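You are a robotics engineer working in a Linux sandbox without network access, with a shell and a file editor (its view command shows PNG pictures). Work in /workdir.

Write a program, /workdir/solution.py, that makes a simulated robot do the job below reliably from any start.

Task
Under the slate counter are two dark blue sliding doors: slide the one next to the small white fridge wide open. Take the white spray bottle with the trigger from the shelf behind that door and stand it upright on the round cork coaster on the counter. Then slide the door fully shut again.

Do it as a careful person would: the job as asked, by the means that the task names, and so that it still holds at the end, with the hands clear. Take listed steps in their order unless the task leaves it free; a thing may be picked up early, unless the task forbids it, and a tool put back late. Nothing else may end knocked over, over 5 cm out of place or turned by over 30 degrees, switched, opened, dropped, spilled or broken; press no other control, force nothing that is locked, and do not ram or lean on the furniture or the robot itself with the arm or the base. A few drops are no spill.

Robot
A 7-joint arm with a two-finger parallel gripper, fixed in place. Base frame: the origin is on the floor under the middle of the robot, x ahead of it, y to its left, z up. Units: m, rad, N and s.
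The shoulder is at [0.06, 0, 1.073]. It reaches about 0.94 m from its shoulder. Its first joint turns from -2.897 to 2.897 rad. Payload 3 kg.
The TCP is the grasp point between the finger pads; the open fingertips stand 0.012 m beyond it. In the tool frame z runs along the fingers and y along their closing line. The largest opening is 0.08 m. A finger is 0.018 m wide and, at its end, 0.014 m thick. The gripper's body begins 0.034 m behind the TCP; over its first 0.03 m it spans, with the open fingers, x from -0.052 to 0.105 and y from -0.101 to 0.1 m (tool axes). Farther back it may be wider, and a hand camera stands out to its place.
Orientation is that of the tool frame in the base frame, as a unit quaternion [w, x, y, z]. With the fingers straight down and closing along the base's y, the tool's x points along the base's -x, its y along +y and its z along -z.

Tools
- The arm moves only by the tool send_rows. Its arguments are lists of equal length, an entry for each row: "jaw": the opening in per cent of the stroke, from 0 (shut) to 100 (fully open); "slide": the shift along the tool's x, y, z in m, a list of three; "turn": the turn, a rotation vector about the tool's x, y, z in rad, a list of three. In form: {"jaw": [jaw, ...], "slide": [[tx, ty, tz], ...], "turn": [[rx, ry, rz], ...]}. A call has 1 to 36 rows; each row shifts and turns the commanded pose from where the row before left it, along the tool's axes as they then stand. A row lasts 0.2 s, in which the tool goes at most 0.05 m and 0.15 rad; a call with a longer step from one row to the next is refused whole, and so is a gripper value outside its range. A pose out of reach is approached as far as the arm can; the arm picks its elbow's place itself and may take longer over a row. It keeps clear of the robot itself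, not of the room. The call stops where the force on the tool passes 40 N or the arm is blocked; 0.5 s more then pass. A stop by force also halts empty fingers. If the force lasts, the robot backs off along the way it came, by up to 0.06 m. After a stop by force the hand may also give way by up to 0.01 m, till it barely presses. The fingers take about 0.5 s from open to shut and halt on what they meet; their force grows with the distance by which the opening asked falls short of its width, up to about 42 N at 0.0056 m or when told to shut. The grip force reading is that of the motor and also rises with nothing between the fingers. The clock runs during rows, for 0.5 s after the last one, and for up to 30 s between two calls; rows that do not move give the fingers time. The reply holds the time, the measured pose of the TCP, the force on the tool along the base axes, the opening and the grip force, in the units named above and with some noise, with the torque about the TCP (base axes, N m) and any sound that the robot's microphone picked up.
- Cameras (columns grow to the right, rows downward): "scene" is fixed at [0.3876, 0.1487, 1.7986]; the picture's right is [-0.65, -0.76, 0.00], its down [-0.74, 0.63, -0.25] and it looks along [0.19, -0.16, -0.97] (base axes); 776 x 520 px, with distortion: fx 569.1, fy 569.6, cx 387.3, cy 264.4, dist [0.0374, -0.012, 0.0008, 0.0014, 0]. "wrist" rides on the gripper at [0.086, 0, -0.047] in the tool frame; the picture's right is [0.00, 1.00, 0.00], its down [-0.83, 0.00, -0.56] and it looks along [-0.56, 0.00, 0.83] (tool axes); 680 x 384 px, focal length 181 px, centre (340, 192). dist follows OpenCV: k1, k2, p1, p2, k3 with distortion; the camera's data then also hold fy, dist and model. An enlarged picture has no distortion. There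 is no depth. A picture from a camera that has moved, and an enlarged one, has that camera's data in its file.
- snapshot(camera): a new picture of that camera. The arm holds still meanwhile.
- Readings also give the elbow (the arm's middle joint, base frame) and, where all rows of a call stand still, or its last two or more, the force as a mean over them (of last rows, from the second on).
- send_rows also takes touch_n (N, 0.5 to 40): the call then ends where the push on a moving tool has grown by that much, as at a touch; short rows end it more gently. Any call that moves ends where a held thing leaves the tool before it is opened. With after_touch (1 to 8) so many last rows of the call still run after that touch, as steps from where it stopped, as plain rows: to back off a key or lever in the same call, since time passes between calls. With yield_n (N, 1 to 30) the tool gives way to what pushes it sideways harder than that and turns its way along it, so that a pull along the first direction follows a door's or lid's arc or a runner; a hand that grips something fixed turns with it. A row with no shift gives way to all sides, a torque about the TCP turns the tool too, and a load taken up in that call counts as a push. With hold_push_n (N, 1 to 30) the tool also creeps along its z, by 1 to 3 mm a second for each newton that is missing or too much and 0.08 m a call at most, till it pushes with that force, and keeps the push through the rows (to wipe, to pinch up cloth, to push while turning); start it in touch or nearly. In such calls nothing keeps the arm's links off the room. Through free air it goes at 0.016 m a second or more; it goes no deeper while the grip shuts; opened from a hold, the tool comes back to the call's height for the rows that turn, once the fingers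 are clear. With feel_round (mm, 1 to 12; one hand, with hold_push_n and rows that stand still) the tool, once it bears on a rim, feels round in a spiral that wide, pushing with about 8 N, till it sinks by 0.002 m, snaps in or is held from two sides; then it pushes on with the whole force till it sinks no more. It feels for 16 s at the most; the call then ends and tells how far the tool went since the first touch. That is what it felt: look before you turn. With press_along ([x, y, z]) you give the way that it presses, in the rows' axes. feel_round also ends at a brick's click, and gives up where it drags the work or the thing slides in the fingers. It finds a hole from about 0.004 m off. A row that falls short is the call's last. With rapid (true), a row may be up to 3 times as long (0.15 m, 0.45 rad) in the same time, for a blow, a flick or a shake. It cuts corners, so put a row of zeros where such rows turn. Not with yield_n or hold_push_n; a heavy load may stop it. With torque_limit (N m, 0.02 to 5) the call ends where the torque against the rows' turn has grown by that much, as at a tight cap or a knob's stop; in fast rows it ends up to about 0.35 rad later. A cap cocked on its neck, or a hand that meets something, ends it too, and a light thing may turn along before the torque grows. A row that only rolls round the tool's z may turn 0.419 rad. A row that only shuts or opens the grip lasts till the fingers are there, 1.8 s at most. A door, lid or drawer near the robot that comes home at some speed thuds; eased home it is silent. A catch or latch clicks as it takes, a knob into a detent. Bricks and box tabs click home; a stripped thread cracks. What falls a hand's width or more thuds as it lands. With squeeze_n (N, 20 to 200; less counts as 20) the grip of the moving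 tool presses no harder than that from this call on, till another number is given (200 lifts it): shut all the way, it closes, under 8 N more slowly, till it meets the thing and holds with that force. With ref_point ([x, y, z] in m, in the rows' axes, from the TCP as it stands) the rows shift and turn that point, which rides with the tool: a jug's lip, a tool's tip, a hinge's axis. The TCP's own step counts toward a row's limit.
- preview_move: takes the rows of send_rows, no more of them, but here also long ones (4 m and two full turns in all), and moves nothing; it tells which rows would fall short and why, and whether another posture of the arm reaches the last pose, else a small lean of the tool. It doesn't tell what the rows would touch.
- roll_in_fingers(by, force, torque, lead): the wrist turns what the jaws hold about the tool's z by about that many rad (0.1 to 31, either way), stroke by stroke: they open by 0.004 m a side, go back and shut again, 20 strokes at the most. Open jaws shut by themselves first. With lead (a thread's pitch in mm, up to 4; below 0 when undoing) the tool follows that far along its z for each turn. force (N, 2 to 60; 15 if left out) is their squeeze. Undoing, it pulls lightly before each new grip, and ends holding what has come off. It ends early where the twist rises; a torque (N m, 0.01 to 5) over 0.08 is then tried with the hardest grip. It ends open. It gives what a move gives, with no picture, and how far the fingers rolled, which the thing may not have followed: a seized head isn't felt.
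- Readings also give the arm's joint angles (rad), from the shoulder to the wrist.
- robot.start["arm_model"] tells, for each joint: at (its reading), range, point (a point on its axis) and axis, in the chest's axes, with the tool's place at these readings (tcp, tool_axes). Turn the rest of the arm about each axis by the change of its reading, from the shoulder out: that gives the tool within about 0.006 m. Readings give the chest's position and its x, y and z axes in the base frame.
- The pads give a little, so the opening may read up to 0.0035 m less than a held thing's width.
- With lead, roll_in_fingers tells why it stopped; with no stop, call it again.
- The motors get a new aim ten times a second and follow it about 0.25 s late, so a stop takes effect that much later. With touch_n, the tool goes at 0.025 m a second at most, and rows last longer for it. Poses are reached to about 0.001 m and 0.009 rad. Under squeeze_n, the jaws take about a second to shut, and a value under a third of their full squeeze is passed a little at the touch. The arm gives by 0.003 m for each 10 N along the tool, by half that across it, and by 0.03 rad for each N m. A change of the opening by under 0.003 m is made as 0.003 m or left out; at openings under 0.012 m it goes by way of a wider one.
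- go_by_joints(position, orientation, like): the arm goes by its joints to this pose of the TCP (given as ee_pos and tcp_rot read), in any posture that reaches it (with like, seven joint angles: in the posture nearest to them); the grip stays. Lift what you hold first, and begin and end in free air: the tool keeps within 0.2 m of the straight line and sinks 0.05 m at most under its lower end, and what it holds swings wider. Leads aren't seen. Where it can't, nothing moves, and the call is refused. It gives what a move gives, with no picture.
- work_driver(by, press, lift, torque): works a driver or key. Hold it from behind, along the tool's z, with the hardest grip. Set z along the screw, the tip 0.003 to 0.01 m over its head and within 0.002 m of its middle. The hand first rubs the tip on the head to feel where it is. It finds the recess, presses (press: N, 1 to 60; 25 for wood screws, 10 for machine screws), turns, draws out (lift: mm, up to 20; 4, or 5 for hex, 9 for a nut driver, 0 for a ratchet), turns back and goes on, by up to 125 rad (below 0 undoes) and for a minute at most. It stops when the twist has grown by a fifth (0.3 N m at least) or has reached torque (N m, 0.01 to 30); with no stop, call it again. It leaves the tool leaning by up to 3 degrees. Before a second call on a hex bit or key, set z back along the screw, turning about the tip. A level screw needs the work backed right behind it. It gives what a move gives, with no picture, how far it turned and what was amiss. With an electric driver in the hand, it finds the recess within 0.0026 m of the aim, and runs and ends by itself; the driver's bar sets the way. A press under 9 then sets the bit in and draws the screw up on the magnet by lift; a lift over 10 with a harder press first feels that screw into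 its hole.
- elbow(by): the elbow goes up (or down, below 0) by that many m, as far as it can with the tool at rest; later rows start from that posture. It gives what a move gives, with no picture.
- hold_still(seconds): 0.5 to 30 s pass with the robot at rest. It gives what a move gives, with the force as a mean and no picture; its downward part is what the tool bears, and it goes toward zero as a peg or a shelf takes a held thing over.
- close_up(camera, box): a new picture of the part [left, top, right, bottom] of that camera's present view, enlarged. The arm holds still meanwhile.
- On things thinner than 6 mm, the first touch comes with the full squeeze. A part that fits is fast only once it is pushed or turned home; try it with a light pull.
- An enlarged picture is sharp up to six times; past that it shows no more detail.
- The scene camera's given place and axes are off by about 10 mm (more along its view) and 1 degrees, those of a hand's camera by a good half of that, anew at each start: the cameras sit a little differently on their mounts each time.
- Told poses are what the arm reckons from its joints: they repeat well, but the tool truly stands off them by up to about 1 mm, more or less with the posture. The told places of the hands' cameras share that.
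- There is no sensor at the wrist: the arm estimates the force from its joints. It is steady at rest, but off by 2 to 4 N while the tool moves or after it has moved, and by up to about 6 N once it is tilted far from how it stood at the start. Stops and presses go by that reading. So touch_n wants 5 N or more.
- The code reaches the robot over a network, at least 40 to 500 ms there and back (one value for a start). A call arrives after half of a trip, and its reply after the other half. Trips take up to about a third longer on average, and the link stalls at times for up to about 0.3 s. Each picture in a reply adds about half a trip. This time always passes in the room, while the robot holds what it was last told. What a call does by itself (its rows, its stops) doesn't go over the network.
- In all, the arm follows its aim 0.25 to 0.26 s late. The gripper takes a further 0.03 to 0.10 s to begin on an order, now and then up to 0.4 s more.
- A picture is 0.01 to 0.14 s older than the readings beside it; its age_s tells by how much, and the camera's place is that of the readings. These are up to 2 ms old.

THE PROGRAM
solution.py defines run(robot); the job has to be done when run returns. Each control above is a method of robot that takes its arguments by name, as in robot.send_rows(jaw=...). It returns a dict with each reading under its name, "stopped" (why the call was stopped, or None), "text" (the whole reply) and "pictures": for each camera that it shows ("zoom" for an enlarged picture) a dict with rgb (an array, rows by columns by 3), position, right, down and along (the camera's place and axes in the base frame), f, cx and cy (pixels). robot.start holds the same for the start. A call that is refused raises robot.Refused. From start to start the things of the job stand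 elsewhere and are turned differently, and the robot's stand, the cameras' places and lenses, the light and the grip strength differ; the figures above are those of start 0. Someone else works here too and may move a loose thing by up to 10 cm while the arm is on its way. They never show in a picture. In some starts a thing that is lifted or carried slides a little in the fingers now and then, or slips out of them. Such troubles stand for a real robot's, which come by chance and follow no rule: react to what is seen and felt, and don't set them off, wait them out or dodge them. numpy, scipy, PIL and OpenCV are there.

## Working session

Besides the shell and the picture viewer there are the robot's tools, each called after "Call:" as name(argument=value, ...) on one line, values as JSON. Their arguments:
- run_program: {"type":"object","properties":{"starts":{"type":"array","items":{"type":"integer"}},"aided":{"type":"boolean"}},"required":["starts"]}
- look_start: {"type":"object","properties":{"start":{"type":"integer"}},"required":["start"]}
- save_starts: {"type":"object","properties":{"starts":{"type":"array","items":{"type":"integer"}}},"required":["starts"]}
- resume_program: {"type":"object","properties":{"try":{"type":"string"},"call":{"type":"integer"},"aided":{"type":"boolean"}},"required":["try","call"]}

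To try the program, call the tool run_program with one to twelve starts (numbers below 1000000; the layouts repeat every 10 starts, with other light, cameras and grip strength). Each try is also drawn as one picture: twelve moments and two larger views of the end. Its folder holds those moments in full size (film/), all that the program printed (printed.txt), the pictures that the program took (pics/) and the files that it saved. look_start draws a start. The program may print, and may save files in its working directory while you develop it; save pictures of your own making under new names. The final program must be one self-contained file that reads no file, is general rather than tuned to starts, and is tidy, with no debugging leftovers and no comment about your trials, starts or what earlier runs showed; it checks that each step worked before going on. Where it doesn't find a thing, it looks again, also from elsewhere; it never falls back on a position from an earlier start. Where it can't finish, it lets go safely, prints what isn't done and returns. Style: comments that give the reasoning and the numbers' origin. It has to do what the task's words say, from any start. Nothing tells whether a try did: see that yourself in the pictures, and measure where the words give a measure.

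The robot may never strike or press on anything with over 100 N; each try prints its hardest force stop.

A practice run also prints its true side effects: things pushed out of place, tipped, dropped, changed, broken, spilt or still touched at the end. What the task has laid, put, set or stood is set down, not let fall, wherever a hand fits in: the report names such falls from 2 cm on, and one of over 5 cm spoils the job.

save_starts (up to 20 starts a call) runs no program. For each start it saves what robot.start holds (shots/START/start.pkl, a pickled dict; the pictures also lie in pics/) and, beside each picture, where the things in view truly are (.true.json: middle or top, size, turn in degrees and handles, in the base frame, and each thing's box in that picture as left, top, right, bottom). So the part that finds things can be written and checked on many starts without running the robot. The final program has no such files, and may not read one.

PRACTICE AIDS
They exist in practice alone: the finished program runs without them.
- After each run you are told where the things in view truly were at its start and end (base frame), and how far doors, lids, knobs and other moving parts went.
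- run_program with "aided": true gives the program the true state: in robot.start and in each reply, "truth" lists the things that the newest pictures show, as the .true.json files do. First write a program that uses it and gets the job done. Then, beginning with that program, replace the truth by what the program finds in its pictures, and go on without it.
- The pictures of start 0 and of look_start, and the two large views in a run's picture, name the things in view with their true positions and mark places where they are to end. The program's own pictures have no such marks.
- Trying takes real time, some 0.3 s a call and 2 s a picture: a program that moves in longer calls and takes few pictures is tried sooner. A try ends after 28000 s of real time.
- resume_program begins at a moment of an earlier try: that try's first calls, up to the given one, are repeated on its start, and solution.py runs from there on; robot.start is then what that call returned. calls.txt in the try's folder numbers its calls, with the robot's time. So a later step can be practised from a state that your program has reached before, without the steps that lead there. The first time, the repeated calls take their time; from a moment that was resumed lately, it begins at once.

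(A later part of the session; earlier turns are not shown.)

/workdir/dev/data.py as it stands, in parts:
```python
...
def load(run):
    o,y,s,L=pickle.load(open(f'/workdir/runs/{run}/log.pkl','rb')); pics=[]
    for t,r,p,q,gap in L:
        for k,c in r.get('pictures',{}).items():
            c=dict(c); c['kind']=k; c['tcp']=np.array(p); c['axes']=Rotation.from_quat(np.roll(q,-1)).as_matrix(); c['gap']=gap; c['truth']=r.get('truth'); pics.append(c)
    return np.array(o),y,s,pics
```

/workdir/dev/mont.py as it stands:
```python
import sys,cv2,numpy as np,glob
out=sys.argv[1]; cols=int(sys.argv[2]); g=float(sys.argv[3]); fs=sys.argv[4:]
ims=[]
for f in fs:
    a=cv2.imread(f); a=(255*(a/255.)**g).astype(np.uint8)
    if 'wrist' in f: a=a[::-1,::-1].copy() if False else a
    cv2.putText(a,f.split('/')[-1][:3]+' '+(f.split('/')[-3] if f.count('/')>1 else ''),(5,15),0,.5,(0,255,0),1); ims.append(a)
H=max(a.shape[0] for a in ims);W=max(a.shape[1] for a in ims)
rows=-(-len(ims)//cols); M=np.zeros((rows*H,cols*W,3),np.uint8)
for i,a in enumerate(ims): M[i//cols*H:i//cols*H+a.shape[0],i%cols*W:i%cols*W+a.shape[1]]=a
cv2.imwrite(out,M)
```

```bash
cd /workdir; cut -c1-235 runs/011_start0/trace.txt
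```

```text
1 go_by_j 1.8 [-0.1681  0.4376  0.9903] F [-0.5 -4.  -1. ] gap 0.0801 q [ 0.79  0.18 -0.02  2.12 -0.67  1.52  0.82] cl 0.141 sl 0.92 off 0.08  
2 go_by_j 3.5 [-0.1203  0.3261  0.8351] F [-4.9 -5.7  2.2] gap 0.0801 q [ 0.96  0.73 -0.25  2.22 -1.35  1.54  0.8 ] cl 0.128 sl 0.81 off 0.01  
3 go_by_j 5.3 [-0.1222  0.2393  0.7021] F [-1.  -5.5  2.1] gap 0.0801 q [ 1.07  1.27 -0.42  2.33 -2.03  1.57  0.79] cl 0.064 sl 0.46 off 0.01  
4 go_by_j 6.5 [-0.14    0.2001  0.6593] F [-2.9 -3.6  2.5] gap 0.0801 q [ 1.1   1.45 -0.47  2.36 -2.26  1.57  0.78] cl 0.039 sl 0.28 off 0.01  
5 snapshot
6 close_up
7 send_ro 8.8 [-0.1403  0.2002  0.6605] F [-2.7 -4.8  2.4] gap 0.0234 q [ 1.11  1.45 -0.47  2.37 -2.26  1.57  0.79] cl 0.039 sl 0.28 {}  
8 go_by_j 11.4 [-0.0702 -0.0003  0.612 ] F [-3.4 -5.9  0.6] gap 0.0234 q [ 0.46  1.66 -0.62  1.99 -2.71  1.76  0.78] cl 0.119 sl 0.06 off 0.01  
9 snapshot
10 send_ro 13.9 [-0.0395  0.0004  0.6119] F [-3.  -6.2  2.8] gap 0.0234 q [ 0.45  1.66 -0.65  1.91 -2.73  1.69  0.77] cl 0.115 sl 0.06 {'touch_n': 8}  
11 snapshot
12 close_up
13 send_ro 16.4 [-0.0083 -0.0004  0.6114] F [-3.4 -5.5  2. ] gap 0.0234 q [ 0.44  1.67 -0.68  1.83 -2.75  1.61  0.75] cl 0.084 sl 0.06 {'touch_n': 8}  
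14 send_ro 18.1 [-0.0087 -0.0001  0.612 ] F [-3.3 -4.2  3.5] gap 0.0119 q [ 0.44  1.67 -0.68  1.83 -2.75  1.61  0.75] cl 0.085 sl 0.06 {}  
15 send_ro 19.7 [-0.0085  0.0661  0.612 ] F [ -1.7 -15.2   4.4] gap 0.0119 q [ 0.54  1.59 -0.61  1.9  -2.69  1.58  0.69] cl 0.113 sl 0.14 {}  
16 send_ro 21.4 [-0.0086  0.1355  0.6123] F [  2.3 -15.   -0.4] gap 0.0119 q [ 0.62  1.51 -0.53  1.95 -2.64  1.56  0.6 ] cl 0.130 sl 0.22 {}  
17 send_ro 23.0 [-0.0084  0.2059  0.6121] F [  0.4 -14.5   2.4] gap 0.0119 q [ 0.7   1.44 -0.46  1.96 -2.58  1.51  0.51] cl 0.132 sl 0.28 {}  
18 send_ro 24.7 [-0.0083  0.2758  0.6122] F [  2.4 -13.1   2.1] gap 0.0119 q [ 0.76  1.39 -0.4   1.94 -2.51  1.47  0.41] cl 0.134 sl 0.34 {}  
19 send_ro 26.4 [-0.0088  0.3447  0.612 ] F [  2.1 -13.7   1. ] gap 0.0119 q [ 0.81  1.35 -0.34  1.89 -2.44  1.43  0.3 ] cl 0.128 sl 0.37 {}  
20 send_ro 28.0 [-0.0087  0.415   0.6122] F [  2.8 -12.7   1.5] gap 0.0119 q [ 0.85  1.34 -0.28  1.81 -2.37  1.39  0.19] cl 0.087 sl 0.39 {}  
21 send_ro 29.7 [-0.0086  0.4857  0.6121] F [  1.4 -11.3   2.7] gap 0.0119 q [ 0.86  1.34 -0.21  1.7  -2.32  1.36  0.06] cl 0.078 sl 0.38 {}  
22 send_ro 30.9 [-0.0087  0.5241  0.612 ] F [  0.8 -13.9   2.5] gap 0.0119 q [ 0.88  1.36 -0.18  1.62 -2.28  1.34 -0.01] cl 0.078 sl 0.37 {}  
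23 send_ro 33.0 [-0.0087  0.54    0.6119] F [ 0.2 -6.6  1. ] gap 0.0119 q [ 0.89  1.37 -0.17  1.59 -2.26  1.33 -0.04] cl 0.078 sl 0.36 {'touch_n': 10} stopped in row 7: the force on the tool changed by as much as was asked; the command
24 send_ro 34.3 [-0.0087  0.54    0.6119] F [ 2.8 -5.5  1.1] gap 0.0119 q [ 0.89  1.37 -0.17  1.59 -2.27  1.32 -0.04] cl 0.078 sl 0.36 {'touch_n': 10} stopped in row 3: the force on the tool changed by as much as was asked; the command
25 go_by_j 35.2 [-0.0087  0.54    0.6119] F [-0.5 -5.7  1.4] gap 0.0119 q [ 0.89  1.37 -0.17  1.59 -2.27  1.32 -0.04] cl 0.078 sl 0.36 off 0.00  
26 send_ro 36.9 [-0.0088  0.54    0.6119] F [-0.9 -5.5  1. ] gap 0.022 q [ 0.89  1.37 -0.17  1.59 -2.27  1.32 -0.04] cl 0.078 sl 0.36 {}  
27 send_ro 38.5 [-0.0587  0.54    0.6119] F [-1.1 -4.8  1.4] gap 0.022 q [ 0.93  1.32 -0.13  1.72 -2.23  1.42 -0.  ] cl 0.127 sl 0.40 {}  
28 go_by_j 40.5 [-0.0601  0.4301  0.5894] F [-3.6 -3.2  1.1] gap 0.022 q [ 0.99  1.36 -0.27  1.81 -2.06  1.3   0.09] cl 0.117 sl 0.36 off 0.01  
29 go_by_j 41.8 [-0.0294  0.3009  0.6301] F [-2.7 -5.4  2.2] gap 0.022 q [ 1.11  1.42 -0.55  1.92 -1.9   1.09  0.31] cl 0.132 sl 0.31 off 0.02  
30 snapshot
   BOTTLE [0.198 0.119 0.575] 0.0 0 [0.44, 0.71]
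31 go_by_j 43.5 [-0.0292  0.14    0.6301] F [-4.3 -3.9 -0.1] gap 0.022 q [ 0.86  1.53 -0.6   2.02 -2.34  1.34  0.67] cl 0.139 sl 0.20 off 0.01  
32 snapshot
   BOTTLE [0.198 0.119 0.575] 0.0 0 [0.44, 0.71]
33 close_up
34 send_ro 48.3 [-0.0297  0.1397  0.6301] F [-4.3 -4.4 -0.5] gap 0.05 q [ 0.86  1.53 -0.6   2.02 -2.34  1.34  0.67] cl 0.139 sl 0.20 {}  
35 go_by_j 49.5 [0.0202 0.1641 0.627 ] F [-3.8 -7.1  0.8] gap 0.05 q [ 0.8   1.54 -0.58  1.83 -2.22  1.29  0.49] cl 0.138 sl 0.19 off 0.01  
36 snapshot
   BOTTLE [0.198 0.119 0.575] 0.0 0 [0.44, 0.71]
37 go_by_j 50.9 [0.0679 0.1515 0.6271] F [-4.5 -5.8  0.8] gap 0.05 q [ 0.65  1.52 -0.56  1.68 -2.33  1.27  0.41] cl 0.101 sl 0.20 off 0.00  
38 go_by_j 52.0 [0.1157 0.1376 0.6266] F [-4.7 -3.9  2.2] gap 0.05 q [ 0.51  1.55 -0.55  1.51 -2.4   1.22  0.34] cl 0.071 sl 0.18 off 0.01  
39 go_by_j 53.1 [0.1544 0.1282 0.6267] F [-4.  -4.5  1. ] gap 0.05 q [ 0.36  1.55 -0.48  1.34 -2.5   1.17  0.24] cl 0.047 sl 0.17 off 0.02  
40 snapshot
   BOTTLE [0.198 0.119 0.575] 0.0 0 [0.44, 0.71]
41 close_up
42 go_by_j 54.6 [0.1688 0.124  0.6268] F [-3.  -4.9  2.8] gap 0.05 q [ 0.31  1.57 -0.46  1.26 -2.53  1.15  0.21] cl 0.040 sl 0.16 off 0.02  
43 send_ro 56.6 [0.198  0.1164 0.6272] F [-3.4 -4.9  1.2] gap 0.05 q [ 0.24  1.63 -0.46  1.08 -2.54  1.06  0.16] cl 0.026 sl 0.09 {'touch_n': 8}  
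44 snapshot
   BOTTLE [0.198 0.119 0.575] 0.0 0 [0.44, 0.71]
45 send_ro 58.5 [0.1979 0.1162 0.6274] F [-4.4 -5.2  1.5] gap 0.0304 q [ 0.24  1.64 -0.46  1.07 -2.54  1.06  0.16] cl 0.027 sl 0.09 {}  
46 snapshot
   BOTTLE [0.198 0.118 0.575] 0.0 0 [0.44, 0.71]
47 send_ro 60.0 [0.1979 0.1172 0.6425] F [-2.1 -5.6 -7.3] gap 0.0304 q [ 0.27  1.59 -0.47  1.14 -2.54  1.07  0.18] cl 0.017 sl 0.14 {}  
48 snapshot
   BOTTLE [0.198 0.119 0.59 ] 0.0 0 [0.455, 0.725]
49 go_by_j 61.4 [0.172  0.1232 0.6402] F [-3.1 -4.2 -7.5] gap 0.0301 q [ 0.28  1.52 -0.42  1.3  -2.58  1.17  0.18] cl 0.031 sl 0.21 off 0.03  
50 go_by_j 62.6 [0.1222 0.1376 0.6422] F [-2.4 -6.  -5.9] gap 0.0297 q [ 0.37  1.43 -0.41  1.55 -2.56  1.29  0.24] cl 0.057 sl 0.30 off 0.01  
51 go_by_j 63.9 [0.0453 0.1573 0.6421] F [-1.2 -5.6 -7. ] gap 0.0297 q [ 0.5   1.36 -0.4   1.83 -2.48  1.44  0.32] cl 0.096 sl 0.37 off 0.02  
52 go_by_j 64.9 [0.0205 0.1647 0.6421] F [-2.1 -7.2 -5.7] gap 0.0297 q [ 0.53  1.34 -0.38  1.9  -2.45  1.49  0.34] cl 0.109 sl 0.39 off 0.02  
53 snapshot
   BOTTLE [0.017 0.173 0.581] -2.0 7 [0.44, 0.723]
   COASTER [0.095 0.248 0.916]
54 go_by_j 66.6 [0.018  0.2058 0.6334] F [-3.9 -6.4 -6.1] gap 0.0297 q [ 0.56  1.34 -0.32  1.87 -2.37  1.48  0.26] cl 0.114 sl 0.39 off 0.03  
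55 go_by_j 68.3 [-0.0752  0.2162  0.6877] F [-3.8 -5.7 -6.9] gap 0.0297 q [ 0.68  1.13 -0.22  2.05 -1.73  1.46  0.06] cl 0.116 sl 0.60 off 0.01  
56 go_by_j 69.8 [-0.1539  0.1982  0.7636] F [-1.6 -3.2 -6.7] gap 0.0297 q [ 0.75  0.9  -0.25  2.21 -1.26  1.48 -0.1 ] cl 0.096 sl 0.82 off 0.00  
57 go_by_j 70.9 [-0.1916  0.1796  0.7981] F [-3.3 -5.1 -7.9] gap 0.0294 q [ 0.77  0.8  -0.29  2.29 -1.08  1.51 -0.15] cl 0.102 sl 0.75 off 0.01  
58 go_by_j 73.0 [-0.2098  0.062   0.9091] F [-3.1 -5.  -5.4] gap 0.0294 q [ 0.64  0.5  -0.49  2.43 -1.13  1.56 -0.33] cl 0.081 sl 0.60 off 0.00  
59 go_by_j 74.9 [-0.4165 -0.1505  1.0296] F [-3.4 -4.9 -6.4] gap 0.0294 q [ 0.49  0.18 -1.09  2.54 -1.24  1.68 -0.55] cl 0.116 sl 0.50 off 0.05  
60 go_by_j 77.6 [-0.101  -0.0421  1.1356] F [-3.8 -4.3 -5. ] gap 0.029 q [ 1.18  0.22 -1.34  2.28 -1.52  1.44 -0.8 ] cl 0.139 sl 0.76 off 0.02  
61 go_by_j 79.2 [0.0283 0.2506 1.1785] F [-4.3 -3.8 -7.9] gap 0.029 q [ 1.53  0.26 -1.23  2.12 -1.61  1.28 -0.88] cl 0.148 sl 0.92 off 0.04  
62 go_by_j 80.3 [0.0139 0.4669 1.1629] F [-2.7 -5.3 -6.6] gap 0.029 q [ 1.69  0.29 -1.11  2.09 -1.73  1.12 -0.81] cl 0.159 sl 0.95 off 0.04  
63 snapshot
   BOTTLE [0.011 0.472 1.099] -22.0 0 [0.964, 1.234]
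   COASTER [0.095 0.248 0.916]
64 go_by_j 83.2 [0.0957 0.2481 1.1531] F [-3.1 -5.4 -3.5] gap 0.029 q [ 1.4   0.42 -1.34  2.08 -2.12  0.72 -0.45] cl 0.150 sl 0.74 off 0.01  
65 snapshot
   BOTTLE [0.095 0.251 1.089] -22.0 2 [0.953, 1.225]
66 snapshot
   BOTTLE [0.095 0.251 1.089] -22.0 2 [0.953, 1.225]
67 send_ro 85.5 [0.0947 0.2481 1.1279] F [-2.7 -6.2 -5. ] gap 0.029 q [ 1.36  0.46 -1.28  2.09 -2.13  0.74 -0.39] cl 0.147 sl 0.73 {'touch_n': 8}  
68 send_ro 88.0 [0.0942 0.2477 1.1157] F [-2.5 -5.7 -2.5] gap 0.029 q [ 1.34  0.48 -1.26  2.09 -2.13  0.74 -0.36] cl 0.144 sl 0.73 {'touch_n': 6} stopped in row 9: the force on the tool changed by as much as was asked; the commanded po
69 snapshot
   BOTTLE [0.093 0.251 1.051] -22.0 2 [0.916, 1.187]
70 send_ro 90.6 [0.0939 0.2477 1.1146] F [-2.9 -4.1  3.7] gap 0.0497 q [ 1.34  0.49 -1.25  2.1  -2.13  0.74 -0.36] cl 0.142 sl 0.73 {}  
71 send_ro 92.5 [0.042  0.2785 1.1149] F [-2.  -5.3  1.2] gap 0.05 q [ 1.64  0.34 -1.42  2.27 -2.1   0.89 -0.45] cl 0.151 sl 0.76 {}  
72 go_by_j 93.8 [0.0275 0.2873 1.1026] F [-1.5 -5.6  3.5] gap 0.05 q [ 1.74  0.62 -1.54  2.29 -2.    0.7  -0.31] cl 0.145 sl 0.75 off 0.01  
73 go_by_j 94.9 [0.0044 0.3002 1.1026] F [-3.8 -6.2  0.7] gap 0.05 q [ 1.85  0.65 -1.61  2.35 -1.96  0.7  -0.33] cl 0.154 sl 0.69 off 0.00  
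74 go_by_j 95.9 [-0.0171  0.3135  1.1029] F [-2.2 -3.4 -0.2] gap 0.05 q [ 1.97  0.67 -1.67  2.4  -1.9   0.7  -0.36] cl 0.129 sl 0.63 off 0.02  
75 send_ro 97.6 [-0.0171  0.3134  1.1029] F [-2.2 -3.5 -0.1] gap 0.0798 q [ 1.97  0.67 -1.67  2.4  -1.9   0.7  -0.36] cl 0.129 sl 0.63 {}  
76 snapshot
   BOTTLE [0.096 0.251 1.051] -27.0 0 [0.916, 1.186]
77 snapshot
   BOTTLE [0.096 0.251 1.051] -27.0 0 [0.916, 1.186]
78 send_ro 99.9 [-0.0171  0.3134  1.1029] F [-2.3 -3.5 -0.1] gap 0.0234 q [ 1.97  0.67 -1.67  2.4  -1.9   0.7  -0.36] cl 0.129 sl 0.63 {}  
79 go_by_j 102.8 [-0.0378  0.5568  0.9889] F [-2.8 -5.4  2.6] gap 0.0234 q [ 1.7   0.63 -1.    2.08 -1.43  0.82 -0.38] cl 0.128 sl 0.95 off 0.03  
80 go_by_j 104.3 [-0.1014  0.6788  0.9289] F [-1.  -4.   0.7] gap 0.0234 q [ 1.57  0.66 -0.67  1.9  -1.18  0.87 -0.34] cl 0.147 sl 1.07 off 0.04  
81 go_by_j 105.6 [-0.1257  0.7118  0.8128] F [-1.7 -1.6  0.2] gap 0.0234 q [ 1.46  0.92 -0.47  1.72 -1.19  0.96 -0.16] cl 0.143 sl 0.81 off 0.02  
82 go_by_j 107.2 [-0.0858  0.5877  0.6441] F [-2.9 -5.6  1.8] gap 0.0234 q [ 1.4   1.39 -0.47  1.66 -1.64  1.13  0.08] cl 0.082 sl 0.34 off 0.01  
83 go_by_j 108.3 [-0.0694  0.5401  0.6117] F [-4.3 -4.2  1.3] gap 0.0234 q [ 1.4   1.52 -0.52  1.67 -1.81  1.16  0.15] cl 0.072 sl 0.21 off 0.01  
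84 snapshot
   BOTTLE [0.096 0.251 1.051] -27.0 0 [0.916, 1.186]
85 send_ro 110.4 [-0.0403  0.5398  0.6123] F [-4.2 -4.8  3.7] gap 0.0234 q [ 1.35  1.55 -0.54  1.6  -1.83  1.13  0.13] cl 0.083 sl 0.18 {'touch_n': 8}  
86 snapshot
   BOTTLE [0.096 0.251 1.051] -27.0 0 [0.916, 1.186]
87 close_up
88 send_ro 112.9 [-0.008   0.5393  0.6119] F [-1.3 -6.   2.6] gap 0.0234 q [ 1.28  1.58 -0.57  1.51 -1.86  1.1   0.11] cl 0.080 sl 0.15 {'touch_n': 8}  
89 send_ro 114.6 [-0.008   0.5398  0.6121] F [-1.5 -7.   2.8] gap 0.0119 q [ 1.29  1.58 -0.57  1.51 -1.86  1.1   0.11] cl 0.080 sl 0.15 {}  
90 go_by_j 115.7 [-0.0081  0.5397  0.6121] F [-1.7 -6.5  3. ] gap 0.0119 q [ 1.16  1.51 -0.44  1.52 -1.99  1.22  0.08] cl 0.080 sl 0.22 off 0.00  
91 send_ro 117.3 [-0.0081  0.4738  0.6122] F [0.2 1.9 0.6] gap 0.0119 q [ 1.16  1.5  -0.48  1.66 -2.05  1.24  0.22] cl 0.081 sl 0.22 {}  
92 go_by_j 118.4 [-0.0081  0.4737  0.6122] F [-1.5 -4.3  0.5] gap 0.0119 q [ 1.05  1.45 -0.38  1.66 -2.15  1.33  0.17] cl 0.081 sl 0.28 off 0.01  
93 send_ro 120.0 [-0.0079  0.4083  0.6123] F [-1.8  2.7  1.3] gap 0.0119 q [ 1.03  1.46 -0.42  1.77 -2.2   1.36  0.3 ] cl 0.094 sl 0.27 {}  
94 go_by_j 121.0 [-0.0079  0.4082  0.6123] F [-2.7 -5.   1.4] gap 0.0119 q [ 0.94  1.42 -0.35  1.78 -2.28  1.43  0.26] cl 0.094 sl 0.31 off 0.01  
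95 send_ro 122.7 [-0.0081  0.3425  0.6123] F [-2.5  3.   1.4] gap 0.0119 q [ 0.91  1.44 -0.4   1.85 -2.33  1.46  0.37] cl 0.133 sl 0.28 {}  
96 send_ro 124.4 [-0.0082  0.2725  0.6123] F [-3.   3.   1.1] gap 0.0119 q [ 0.86  1.49 -0.46  1.9  -2.38  1.5   0.49] cl 0.133 sl 0.24 {}  
97 go_by_j 125.3 [-0.0082  0.2725  0.6123] F [-0.4 -5.3  1. ] gap 0.0119 q [ 0.78  1.46 -0.41  1.9  -2.44  1.55  0.44] cl 0.128 sl 0.27 off 0.01  
98 send_ro 127.0 [-0.0082  0.2072  0.6121] F [-3.6  4.5  1.6] gap 0.0119 q [ 0.73  1.51 -0.47  1.92 -2.49  1.58  0.54] cl 0.127 sl 0.22 {}  
99 go_by_j 128.0 [-0.0082  0.2071  0.6121] F [-3.1 -3.2  2.3] gap 0.0119 q [ 0.65  1.47 -0.42  1.93 -2.56  1.63  0.48] cl 0.122 sl 0.26 off 0.02  
100 send_ro 129.7 [-0.0081  0.1402  0.6125] F [-2.8  0.8  3. ] gap 0.0119 q [ 0.59  1.53 -0.49  1.91 -2.61  1.66  0.57] cl 0.121 sl 0.19 {}  
101 send_ro 131.3 [-0.0082  0.0713  0.6123] F [-6.4  3.7  6.3] gap 0.0119 q [ 0.51  1.61 -0.57  1.87 -2.65  1.68  0.66] cl 0.115 sl 0.11 {}  
102 send_ro 132.8 [-0.0084  0.0145  0.6123] F [-2.1  3.9  1.4] gap 0.0119 q [ 0.41  1.67 -0.63  1.8  -2.7   1.7   0.71] cl 0.087 sl 0.06 {}  
103 send_ro 134.7 [-0.0083  0.      0.6123] F [-1.7 -2.4  1. ] gap 0.0119 q [ 0.39  1.69 -0.65  1.79 -2.7   1.7   0.72] cl 0.083 sl 0.04 {'touch_n': 10} stopped in row 7: the force on the tool changed by as much as was asked; the comma
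104 send_ro 136.0 [-0.0083  0.      0.6123] F [-2.9 -2.1  1.3] gap 0.0119 q [ 0.4   1.69 -0.65  1.79 -2.7   1.69  0.73] cl 0.083 sl 0.04 {'touch_n': 10} stopped in row 3: the force on the tool changed by as much as was asked; the comma
105 go_by_j 136.8 [-0.0083  0.      0.6123] F [-3.4 -2.4  1.8] gap 0.0119 q [ 0.41  1.7  -0.65  1.78 -2.68  1.69  0.74] cl 0.083 sl 0.03 off 0.02  
106 send_ro 138.5 [-0.0083  0.      0.6123] F [-3.  -3.2  1. ] gap 0.022 q [ 0.41  1.7  -0.65  1.78 -2.68  1.69  0.74] cl 0.083 sl 0.03 {}  
107 send_ro 140.2 [-0.0586  0.0006  0.613 ] F [-1.9 -5.5  1.1] gap 0.022 q [ 0.44  1.7  -0.62  1.92 -2.64  1.8   0.77] cl 0.115 sl 0.03 {}  
108 snapshot
   BOTTLE [0.096 0.251 1.051] -27.0 0 [0.916, 1.186]
109 snapshot
   BOTTLE [0.096 0.251 1.051] -27.0 0 [0.916, 1.186]
```

View /workdir/runs/011_start0/film.png

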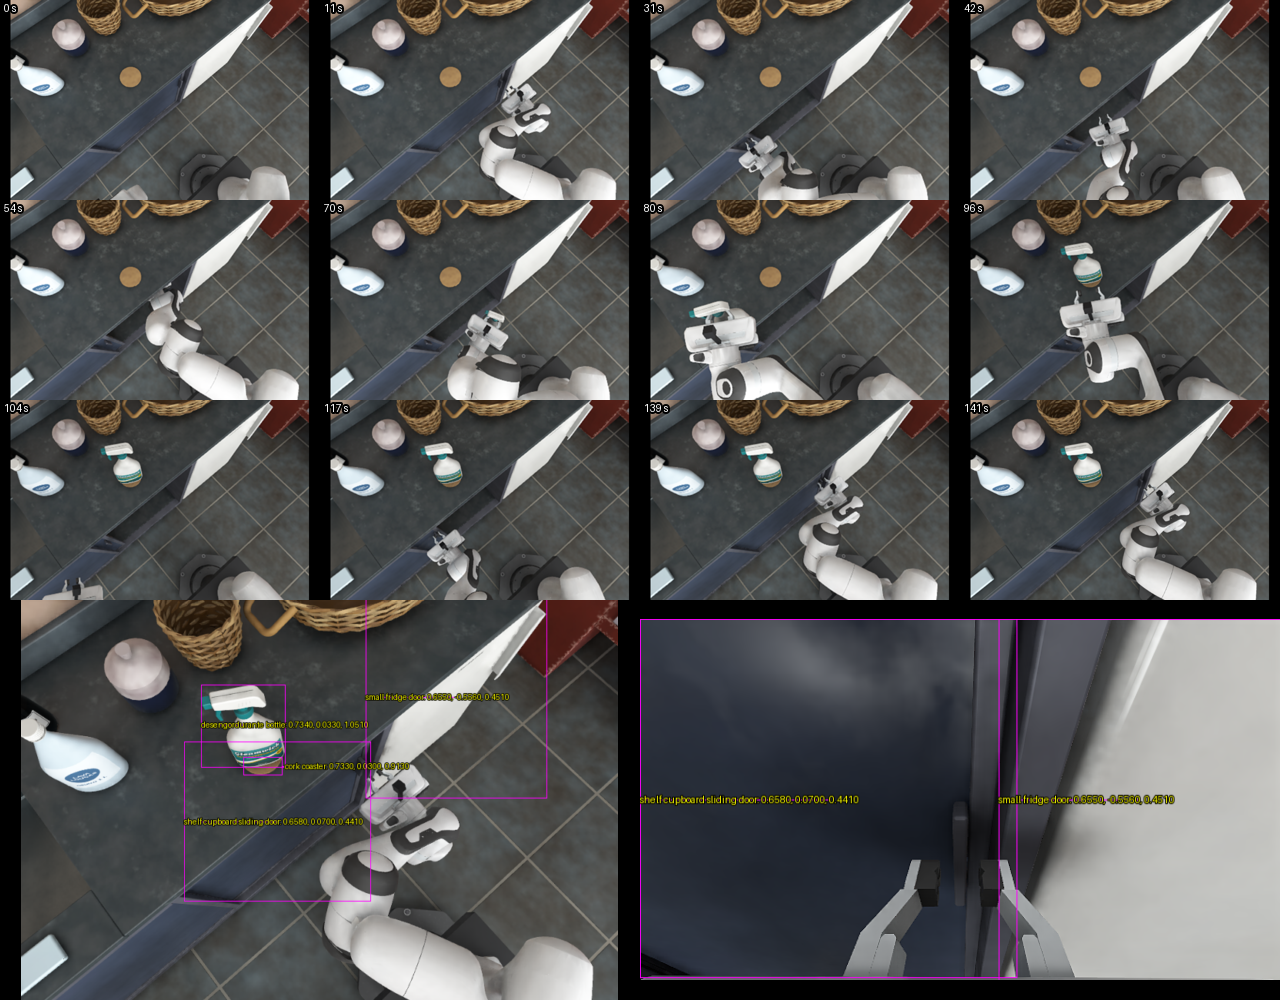

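```bash
cd /workdir; sed -n '/BOTTLE/,$p' runs/011_start3/trace.txt | cut -c1-170 | grep -v snapshot | grep -v close_up | head -105
```

```text
   BOTTLE [0.212 0.132 0.575] 0.0 0 [0.44, 0.71]
35 go_by_j 46.7 [-0.0297  0.1406  0.6301] F [ 3.5 -0.7 -3.5] gap 0.0221 q [-0.91  1.34  0.38  1.78  2.52  1.32 -0.27] cl 0.146 sl 0.34 off 0.01  
   BOTTLE [0.212 0.132 0.575] 0.0 0 [0.44, 0.71]
38 send_ro 51.0 [-0.0297  0.1407  0.6302] F [ 3.4 -0.7 -3.4] gap 0.0319 q [-0.91  1.34  0.38  1.78  2.52  1.32 -0.27] cl 0.146 sl 0.34 {}  
39 go_by_j 53.4 [-0.0022  0.1715  0.6432] F [ 2.1 -0.6 -1.1] gap 0.0319 q [-0.75  1.33  0.33  1.76  2.65  1.43 -0.92] cl 0.137 sl 0.21 off 0.00  
40 go_by_j 55.0 [0.0195 0.2019 0.6592] F [ 3.7 -0.6 -3.1] gap 0.0319 q [-0.65  1.32  0.3   1.74  2.72  1.51 -1.52] cl 0.130 sl 0.14 off 0.04  
41 go_by_j 56.3 [0.03   0.2182 0.6686] F [ 3.1 -1.6 -3.4] gap 0.0319 q [-0.66  1.34  0.35  1.73  2.71  1.53 -1.85] cl 0.139 sl 0.16 off 0.12  
42 go_by_j 57.2 [0.053  0.2146 0.672 ] F [ 1.4  0.1 -2.7] gap 0.0319 q [-0.64  1.35  0.36  1.66  2.72  1.47 -1.83] cl 0.123 sl 0.14 off 0.04  
43 go_by_j 58.2 [0.0769 0.2106 0.6764] F [ 3.2 -0.5 -2.4] gap 0.0319 q [-0.64  1.38  0.39  1.57  2.71  1.4  -1.84] cl 0.101 sl 0.15 off 0.01  
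44 go_by_j 59.3 [0.1238 0.2019 0.6852] F [ 2.6 -0.1 -2.1] gap 0.0319 q [-0.62  1.45  0.44  1.36  2.69  1.26 -1.83] cl 0.061 sl 0.17 off 0.00  
45 go_by_j 60.3 [0.1471 0.1979 0.6892] F [ 3.1 -0.2 -2.2] gap 0.0319 q [-0.58  1.49  0.44  1.24  2.7   1.19 -1.8 ] cl 0.044 sl 0.16 off 0.01  
   BOTTLE [0.212 0.132 0.575] 0.0 0 [0.44, 0.71]
48 go_by_j 61.8 [0.1763 0.193  0.6943] F [ 4.3  0.2 -1.6] gap 0.0319 q [-0.52  1.55  0.44  1.05  2.71  1.09 -1.77] cl 0.026 sl 0.15 off 0.00  
49 send_ro 62.7 [0.1808 0.1918 0.6958] F [ 3.3 -0.1 -1.8] gap 0.0319 q [-0.51  1.57  0.44  1.01  2.71  1.08 -1.76] cl 0.027 sl 0.16 {'touch_n': 8}  
   BOTTLE [0.212 0.132 0.575] 0.0 0 [0.44, 0.71]
51 send_ro 64.7 [0.205  0.1868 0.7001] F [ 3.1 -1.2 -3.4] gap 0.0319 q [-0.44  1.67  0.43  0.75  2.7   0.95 -1.7 ] cl 0.019 sl 0.06 {'touch_n': 8}  
52 send_ro 67.1 [0.2058 0.1873 0.6992] F [ 5.6 -1.8 -2.3] gap 0.0161 q [-0.43  1.68  0.43  0.74  2.71  0.94 -1.7 ] cl 0.019 sl 0.05 {}  
   BOTTLE [0.226 0.132 0.577] -7.0 9 [0.438, 0.715]
54 go_by_j 68.1 [0.2053 0.1876 0.7031] F [ 3.7 -0.8 -9.9] gap 0.0161 q [-0.45  1.65  0.45  0.79  2.7   0.94 -1.71] cl 0.013 sl 0.08 off 0.03  
55 go_by_j 69.8 [0.153  0.1983 0.7061] F [  3.2  -1.1 -10. ] gap 0.0161 q [-0.65  1.49  0.54  1.26  2.63  1.14 -1.86] cl 0.028 sl 0.23 off 0.01  
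56 go_by_j 71.0 [0.1352 0.2027 0.7059] F [  3.3  -0.6 -10.1] gap 0.0161 q [-0.72  1.48  0.58  1.36  2.6   1.18 -1.91] cl 0.040 sl 0.25 off 0.00  
57 go_by_j 72.0 [0.1353 0.2017 0.7064] F [  3.4  -1.  -10. ] gap 0.0161 q [-0.78  1.45  0.65  1.39  2.62  1.03 -1.97] cl 0.019 sl 0.24 off 0.02  
58 send_ro 73.8 [0.1354 0.2024 0.7008] F [ 3.3  1.2 -6.2] gap 0.0161 q [-0.77  1.47  0.64  1.37  2.62  1.03 -1.97] cl 0.022 sl 0.24 {'touch_n': 5} stopped in row 6: the f
   BOTTLE [0.142 0.149 0.576] -8.0 3 [0.439, 0.714]
60 send_ro 75.5 [0.1361 0.2018 0.7023] F [3.6 2.3 1.1] gap 0.0316 q [-0.77  1.46  0.64  1.37  2.62  1.02 -1.96] cl 0.020 sl 0.24 {}  
61 send_ro 78.1 [0.1059 0.2071 0.6985] F [ 3.1 -0.6 -0.9] gap 0.0319 q [-0.82  1.42  0.63  1.52  2.62  1.1  -2.  ] cl 0.047 sl 0.25 {}  
62 go_by_j 79.1 [0.0865 0.2104 0.6988] F [ 3.4 -1.6 -3.1] gap 0.0319 q [-0.88  1.41  0.65  1.6   2.59  1.13 -2.03] cl 0.065 sl 0.27 off 0.02  
63 go_by_j 80.3 [0.0372 0.2193 0.696 ] F [ 3.   0.  -2.4] gap 0.0319 q [-1.    1.39  0.67  1.79  2.54  1.22 -2.1 ] cl 0.113 sl 0.32 off 0.01  
64 go_by_j 82.1 [0.0081 0.2595 0.6623] F [ 2.5 -1.8 -1.4] gap 0.0319 q [-0.97  1.47  0.65  1.85  2.6   1.37 -1.44] cl 0.138 sl 0.26 off 0.02  
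65 go_by_j 83.7 [-0.0215  0.2918  0.6359] F [ 3.  -1.2 -3. ] gap 0.0319 q [-0.97  1.56  0.65  1.9   2.65  1.49 -0.87] cl 0.130 sl 0.17 off 0.00  
66 go_by_j 84.7 [-0.0298  0.2995  0.63  ] F [ 2.8 -0.1 -2. ] gap 0.0319 q [-0.97  1.58  0.65  1.92  2.66  1.52 -0.72] cl 0.132 sl 0.15 off 0.00  
   BOTTLE [0.147 0.152 0.575] -4.0 0 [0.44, 0.71]
68 go_by_j 86.3 [-0.0292  0.1395  0.6298] F [ 2.7  0.8 -1.7] gap 0.0319 q [-1.05  1.41  0.5   1.76  2.42  1.24 -0.37] cl 0.147 sl 0.31 off 0.00  
   BOTTLE [0.147 0.152 0.575] -4.0 0 [0.44, 0.71]
71 send_ro 89.8 [-0.0301  0.1402  0.6298] F [ 3.4  0.7 -1.9] gap 0.0499 q [-1.05  1.41  0.5   1.76  2.42  1.24 -0.37] cl 0.147 sl 0.31 {}  
72 go_by_j 90.8 [0.0198 0.1715 0.6267] F [ 1.8 -0.7 -2.9] gap 0.0499 q [-0.95  1.48  0.55  1.63  2.48  1.18 -0.4 ] cl 0.139 sl 0.25 off 0.01  
   BOTTLE [0.147 0.152 0.575] -4.0 0 [0.44, 0.71]
74 go_by_j 92.1 [0.0651 0.1638 0.6273] F [ 2.9 -1.  -1.1] gap 0.0499 q [-0.82  1.5   0.51  1.45  2.56  1.12 -0.31] cl 0.111 sl 0.23 off 0.01  
75 go_by_j 93.1 [0.0878 0.1603 0.6268] F [ 2.2 -0.9 -2.5] gap 0.0499 q [-0.76  1.53  0.5   1.34  2.58  1.07 -0.28] cl 0.094 sl 0.20 off 0.01  
76 go_by_j 94.0 [0.1022 0.1575 0.6265] F [ 3.2  0.7 -2.4] gap 0.0499 q [-0.7   1.54  0.47  1.26  2.61  1.04 -0.24] cl 0.085 sl 0.19 off 0.01  
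   BOTTLE [0.147 0.152 0.575] -4.0 0 [0.44, 0.71]
79 go_by_j 95.3 [0.1179 0.1546 0.6272] F [ 3.2  0.  -1.7] gap 0.0499 q [-0.65  1.56  0.44  1.16  2.63  1.   -0.2 ] cl 0.075 sl 0.16 off 0.02  
80 send_ro 97.1 [0.1462 0.1493 0.627 ] F [ 2.4  0.1 -1.9] gap 0.0499 q [-0.58  1.65  0.44  0.94  2.63  0.9  -0.14] cl 0.062 sl 0.08 {'touch_n': 8}  
   BOTTLE [0.147 0.152 0.575] -4.0 0 [0.44, 0.71]
82 send_ro 98.9 [0.1464 0.1498 0.6267] F [ 2.1  0.5 -1.9] gap 0.0306 q [-0.58  1.65  0.44  0.94  2.63  0.9  -0.14] cl 0.061 sl 0.07 {}  
   BOTTLE [0.147 0.152 0.575] -4.0 0 [0.44, 0.71]
84 send_ro 101.0 [0.1465 0.1501 0.6421] F [  3.2   0.  -10.1] gap 0.0306 q [-0.6   1.6   0.45  1.02  2.64  0.91 -0.16] cl 0.046 sl 0.13 {}  
   BOTTLE [0.147 0.152 0.59 ] -4.0 0 [0.455, 0.725]
86 go_by_j 102.5 [0.0968 0.1587 0.6425] F [  2.8   0.4 -10.2] gap 0.0306 q [-0.72  1.48  0.46  1.35  2.63  1.06 -0.24] cl 0.075 sl 0.23 off 0.01  
87 go_by_j 103.7 [0.0718 0.1633 0.6426] F [  3.5  -1.8 -10.7] gap 0.0306 q [-0.79  1.45  0.49  1.47  2.6   1.12 -0.29] cl 0.095 sl 0.26 off 0.01  
88 go_by_j 105.0 [0.0207 0.1723 0.6425] F [ 2.6 -0.7 -9.2] gap 0.0306 q [-0.87  1.38  0.47  1.69  2.58  1.23 -0.34] cl 0.125 sl 0.29 off 0.01  
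   BOTTLE [0.022 0.175 0.591] -4.0 0 [0.456, 0.726]
   COASTER [0.162 0.258 0.916]
90 go_by_j 108.3 [-0.1199  0.2551  0.5818] F [  3.5  -1.4 -10.2] gap 0.0306 q [-0.84  1.4   0.22  1.84  1.95  1.4  -0.15] cl 0.145 sl 0.33 off 0.01  
91 go_by_j 110.0 [-0.2643  0.2561  0.595 ] F [ 4.7 -0.9 -9.2] gap 0.0306 q [-0.84  1.32 -0.01  1.9   1.34  1.56 -0.07] cl 0.125 sl 0.41 off 0.01  
92 go_by_j 111.6 [-0.4072  0.1833  0.6665] F [ 5.2  0.4 -9. ] gap 0.0306 q [-0.81  1.18 -0.23  1.87  0.7   1.78 -0.09] cl 0.057 sl 0.55 off 0.01  
93 go_by_j 113.3 [-0.4909  0.096   0.7507] F [ 4.6 -1.4 -8.1] gap 0.0306 q [-0.67  1.03 -0.32  1.84  0.04  1.87 -0.26] cl 0.084 sl 0.69 off 0.01  
94 go_by_j 115.0 [-0.4423 -0.0405  0.881 ] F [ 2.2 -1.8 -8.2] gap 0.0306 q [-0.51  0.83 -0.33  1.77 -0.6   1.92 -0.52] cl 0.112 sl 0.90 off 0.01  
95 go_by_j 116.6 [-0.235  -0.0923  1.1142] F [ 0.4 -1.1 -8. ] gap 0.0306 q [-0.3   0.52 -0.24  1.64 -1.22  1.88 -0.96] cl 0.099 sl 1.18 off 0.03  
96 go_by_j 117.7 [-0.1918 -0.0769  1.1692] F [ 0.3 -1.  -8.3] gap 0.0306 q [-0.25  0.46 -0.22  1.62 -1.31  1.84 -1.05] cl 0.100 sl 1.15 off 0.05  
97 go_by_j 119.7 [0.0092 0.3926 1.2135] F [  0.2  -0.6 -10. ] gap 0.0304 q [-0.01  0.26  0.43  1.82 -1.63  1.7  -1.09] cl 0.113 sl 1.22 off 0.00  
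98 go_by_j 121.4 [0.0816 0.4775 1.1624] F [ 1.5 -0.7 -9.2] gap 0.0304 q [-0.07  0.25  0.41  1.92 -2.08  1.03 -0.88] cl 0.161 sl 0.78 off 0.05  
   BOTTLE [0.08  0.481 1.11 ] -23.0 5 [0.973, 1.248]
   COASTER [0.162 0.258 0.916]
100 go_by_j 123.6 [0.162  0.2574 1.1527] F [  1.7   0.2 -10.1] gap 0.0304 q [-0.2   0.48  0.23  1.6  -2.09  0.94 -0.95] cl 0.119 sl 0.77 off 0.04  
   BOTTLE [0.167 0.256 1.1  ] -38.0 6 [0.962, 1.238]
   BOTTLE [0.167 0.256 1.1  ] -38.0 6 [0.962, 1.238]
103 send_ro 125.5 [0.162  0.2594 1.1276] F [ 1.5  0.1 -9.4] gap 0.0304 q [-0.19  0.51  0.22  1.62 -2.12  0.96 -0.9 ] cl 0.118 sl 0.75 {'touch_n': 8}  
104 send_ro 129.1 [0.1627 0.2581 1.1046] F [ 1.1 -1.  -5.7] gap 0.0304 q [-0.18  0.54  0.21  1.62 -2.14  0.98 -0.86] cl 0.118 sl 0.72 {'touch_n': 6} stopped in row 15: th
   BOTTLE [0.167 0.257 1.052] -38.0 5 [0.915, 1.19]
106 send_ro 130.8 [0.1618 0.2587 1.1047] F [ 0.2 -0.1 -1.7] gap 0.0505 q [-0.18  0.54  0.21  1.63 -2.14  0.98 -0.86] cl 0.119 sl 0.72 {}  
107 send_ro 132.7 [0.1192 0.3007 1.1049] F [ 1.5 -0.2 -1.5] gap 0.0505 q [-0.13  0.41  0.23  1.81 -2.11  1.07 -0.82] cl 0.139 sl 0.76 {}  
108 go_by_j 133.6 [0.1067 0.3132 1.1026] F [ 2.  -0.4 -2.2] gap 0.0505 q [-0.12  0.38  0.23  1.86 -2.09  1.09 -0.8 ] cl 0.143 sl 0.77 off 0.01  
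109 go_by_j 134.6 [0.0883 0.3312 1.1036] F [ 1.7  0.6 -1.2] gap 0.0505 q [-0.02  0.33  0.16  1.93 -2.06  1.11 -0.79] cl 0.144 sl 0.81 off 0.01  
110 go_by_j 135.5 [0.0702 0.3502 1.1033] F [ 1.1  0.  -2.1] gap 0.0505 q [-0.06  0.3   0.24  1.99 -2.04  1.16 -0.79] cl 0.144 sl 0.82 off 0.02  
111 send_ro 137.1 [0.0702 0.35   1.1033] F [ 1.2 -0.3 -1.7] gap 0.08 q [-0.05  0.3   0.24  1.99 -2.04  1.16 -0.78] cl 0.144 sl 0.82 {}  
   BOTTLE [0.177 0.249 1.051] -37.0 0 [0.916, 1.186]
   BOTTLE [0.177 0.249 1.051] -37.0 0 [0.916, 1.186]
114 send_ro 139.2 [0.0702 0.35   1.1034] F [ 1.3 -0.4 -1.5] gap 0.0236 q [-0.05  0.3   0.24  1.99 -2.04  1.16 -0.78] cl 0.144 sl 0.82 {}  
115 go_by_j 141.3 [0.0289 0.3647 1.0279] F [ 1.7 -0.3 -1.3] gap 0.0236 q [ 0.29  0.3  -0.09  2.09 -1.84  1.07 -0.59] cl 0.099 sl 0.95 off 0.00  
116 go_by_j 142.3 [0.0052 0.3443 1.0361] F [ 0.8  1.2 -2.4] gap 0.0236 q [ 0.39  0.24 -0.21  2.13 -1.69  1.07 -0.54] cl 0.118 sl 0.91 off 0.01  
117 go_by_j 144.0 [-0.0527  0.3979  0.9806] F [ 0.3  0.7 -0.7] gap 0.0236 q [ 0.73  0.4  -0.42  2.   -1.03  1.29 -0.24] cl 0.090 sl 1.04 off 0.02  
118 go_by_j 145.3 [-0.0987  0.4495  0.9556] F [-1.5  0.  -0.6] gap 0.0236 q [ 0.95  0.49 -0.56  1.94 -0.66  1.4  -0.09] cl 0.084 sl 1.10 off 0.01  
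119 go_by_j 147.2 [-0.1525  0.6328  0.8833] F [-0.3  1.4 -1.6] gap 0.0236 q [ 1.08  0.66 -0.4   1.76 -0.45  1.44  0.13] cl 0.091 sl 1.07 off 0.03  
120 go_by_j 148.9 [-0.1923  0.6453  0.825 ] F [-1.7  0.5 -0.4] gap 0.0236 q [ 1.06  0.75 -0.34  1.76 -0.35  1.44  0.16] cl 0.103 sl 0.98 off 0.04  
121 go_by_j 150.5 [-0.3172  0.592   0.6722] F [-0.2 -0.4  1.6] gap 0.0236 q [ 0.74  0.98 -0.18  1.82  0.3   1.43 -0.1 ] cl 0.050 sl 0.74 off 0.01  
122 go_by_j 152.2 [-0.3546  0.6567  0.6288] F [ 2.4 -1.9  0.6] gap 0.0236 q [ 0.28  1.18  0.09  1.86  0.96  1.41 -0.33] cl 0.089 sl 0.55 off 0.03  
123 go_by_j 154.0 [-0.2377  0.6822  0.6293] F [ 4.  -1.  -0.4] gap 0.0236 q [-0.12  1.36  0.3   1.9   1.67  1.43 -0.58] cl 0.114 sl 0.36 off 0.01  
124 go_by_j 155.6 [-0.1173  0.6192  0.6282] F [ 4.3 -0.5 -2.2] gap 0.0236 q [-0.41  1.53  0.52  1.92  2.29  1.48 -0.72] cl 0.138 sl 0.20 off 0.01  
125 go_by_j 157.0 [-0.0694  0.5394  0.6124] F [ 1.9 -0.5 -1.9] gap 0.0236 q [-0.63  1.64  0.69  1.94  2.69  1.5  -0.81] cl 0.130 sl 0.08 off 0.00  
   BOTTLE [0.177 0.249 1.051] -37.0 0 [0.916, 1.186]
127 send_ro 158.9 [-0.0403  0.5411  0.6118] F [ 2.1 -1.1 -2.2] gap 0.0236 q [-0.6   1.65  0.71  1.85  2.7   1.44 -0.79] cl 0.105 sl 0.07 {'touch_n': 8}  
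   BOTTLE [0.177 0.249 1.051] -37.0 0 [0.916, 1.186]
130 send_ro 161.2 [-0.0083  0.5397  0.6114] F [ 4.1 -0.8 -2. ] gap 0.0236 q [-0.57  1.66  0.73  1.75  2.73  1.36 -0.77] cl 0.074 sl 0.07 {'touch_n': 8}  
131 send_ro 162.9 [-0.0076  0.5395  0.6124] F [ 3.8 -0.4 -1. ] gap 0.0118 q [-0.57  1.66  0.73  1.75  2.73  1.36 -0.78] cl 0.073 sl 0.07 {}  
132 send_ro 164.5 [-0.008   0.4707  0.6125] F [3.5 4.  1. ] gap 0.012 q [-0.67  1.58  0.67  1.81  2.67  1.32 -0.7 ] cl 0.073 sl 0.14 {}  
133 send_ro 166.1 [-0.0077  0.4014  0.6125] F [1.7 3.7 1.1] gap 0.012 q [-0.75  1.52  0.61  1.83  2.61  1.27 -0.61] cl 0.091 sl 0.21 {}  
134 send_ro 167.7 [-0.0077  0.3313  0.6124] F [3.8 4.8 0.4] gap 0.012 q [-0.82  1.46  0.56  1.81  2.53  1.22 -0.51] cl 0.137 sl 0.27 {}  
135 send_ro 169.3 [-0.0079  0.2607  0.6124] F [5.7 4.4 0.5] gap 0.012 q [-0.87  1.42  0.5   1.77  2.46  1.17 -0.39] cl 0.145 sl 0.31 {}  
136 go_by_j 170.2 [-0.0079  0.2607  0.6125] F [ 4.4  1.  -0.7] gap 0.012 q [-0.8   1.38  0.45  1.78  2.51  1.21 -0.35] cl 0.146 sl 0.34 off 0.00  
137 send_ro 171.8 [-0.0079  0.193   0.6125] F [1.  3.6 0.4] gap 0.012 q [-0.84  1.37  0.39  1.71  2.42  1.17 -0.23] cl 0.146 sl 0.36 {}  
138 send_ro 173.4 [-0.0081  0.1228  0.6125] F [ 3.8  3.9 -0.4] gap 0.012 q [-0.87  1.37  0.34  1.6   2.34  1.13 -0.1 ] cl 0.138 sl 0.36 {}  
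139 go_by_j 174.3 [-0.0081  0.1227  0.6125] F [ 3.9  1.1 -0.7] gap 0.012 q [-0.82  1.35  0.29  1.61  2.38  1.16 -0.08] cl 0.139 sl 0.37 off 0.01  
140 send_ro 175.9 [-0.0078  0.0551  0.6124] F [2.3 4.3 0. ] gap 0.012 q [-0.84  1.39  0.24  1.47  2.29  1.12  0.06] cl 0.106 sl 0.34 {}  
141 send_ro 177.2 [-0.0079  0.0145  0.6125] F [ 1.7  3.2 -1.4] gap 0.012 q [-0.85  1.42  0.21  1.36  2.24  1.1   0.14] cl 0.087 sl 0.31 {}  
```

```bash
cd /workdir; ls runs/011_start0/pics/*.png | tr '\n' ' '; python3 - <<'E'
import pickle,cv2
for run,idx in (('011_start0',(40,41,44,46,53,63,65,69,76,66,77)),('011_start3',(46,47,50,53,99,101,112))):
    o,y,s,L=pickle.load(open(f'/workdir/runs/{run}/log.pkl','rb'))
    for i in idx:
        r=L[i-1][1]
        for k,c in r['pictures'].items(): cv2.imwrite(f'/tmp/{i:03d}_{run[-1]}.png',cv2.resize(c['rgb'][...,::-1],(680,384) if k!='scene' else (573,384)))
E
python3 dev/mont.py dev/m.png 3 0.8 /tmp/{040,041,044,046,053,063,065,069,076,066,077}_0.png /tmp/{046,047,050,053,099,101,112}_3.png
```

```text
runs/011_start0/pics/000_scene.png runs/011_start0/pics/000_wrist.png runs/011_start0/pics/006_wrist.png runs/011_start0/pics/007_zoom.png runs/011_start0/pics/011_wrist.png runs/011_start0/pics/013_wrist.png runs/011_start0/pics/014_zoom.png runs/011_start0/pics/036_wrist.png runs/011_start0/pics/039_wrist.png runs/011_start0/pics/040_zoom.png runs/011_start0/pics/044_wrist.png runs/011_start0/pics/048_wrist.png runs/011_start0/pics/049_zoom.png runs/011_start0/pics/053_wrist.png runs/011_start0/pics/056_wrist.png runs/011_start0/pics/058_wrist.png runs/011_start0/pics/064_wrist.png runs/011_start0/pics/077_wrist.png runs/011_start0/pics/079_wrist.png runs/011_start0/pics/080_scene.png runs/011_start0/pics/083_wrist.png runs/011_start0/pics/092_wrist.png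 runs/011_start0/pics/093_scene.png runs/011_start0/pics/101_wrist.png runs/011_start0/pics/104_wrist.png runs/011_start0/pics/105_zoom.png runs/011_start0/pics/130_wrist.png runs/011_start0/pics/131_scene.png 
```

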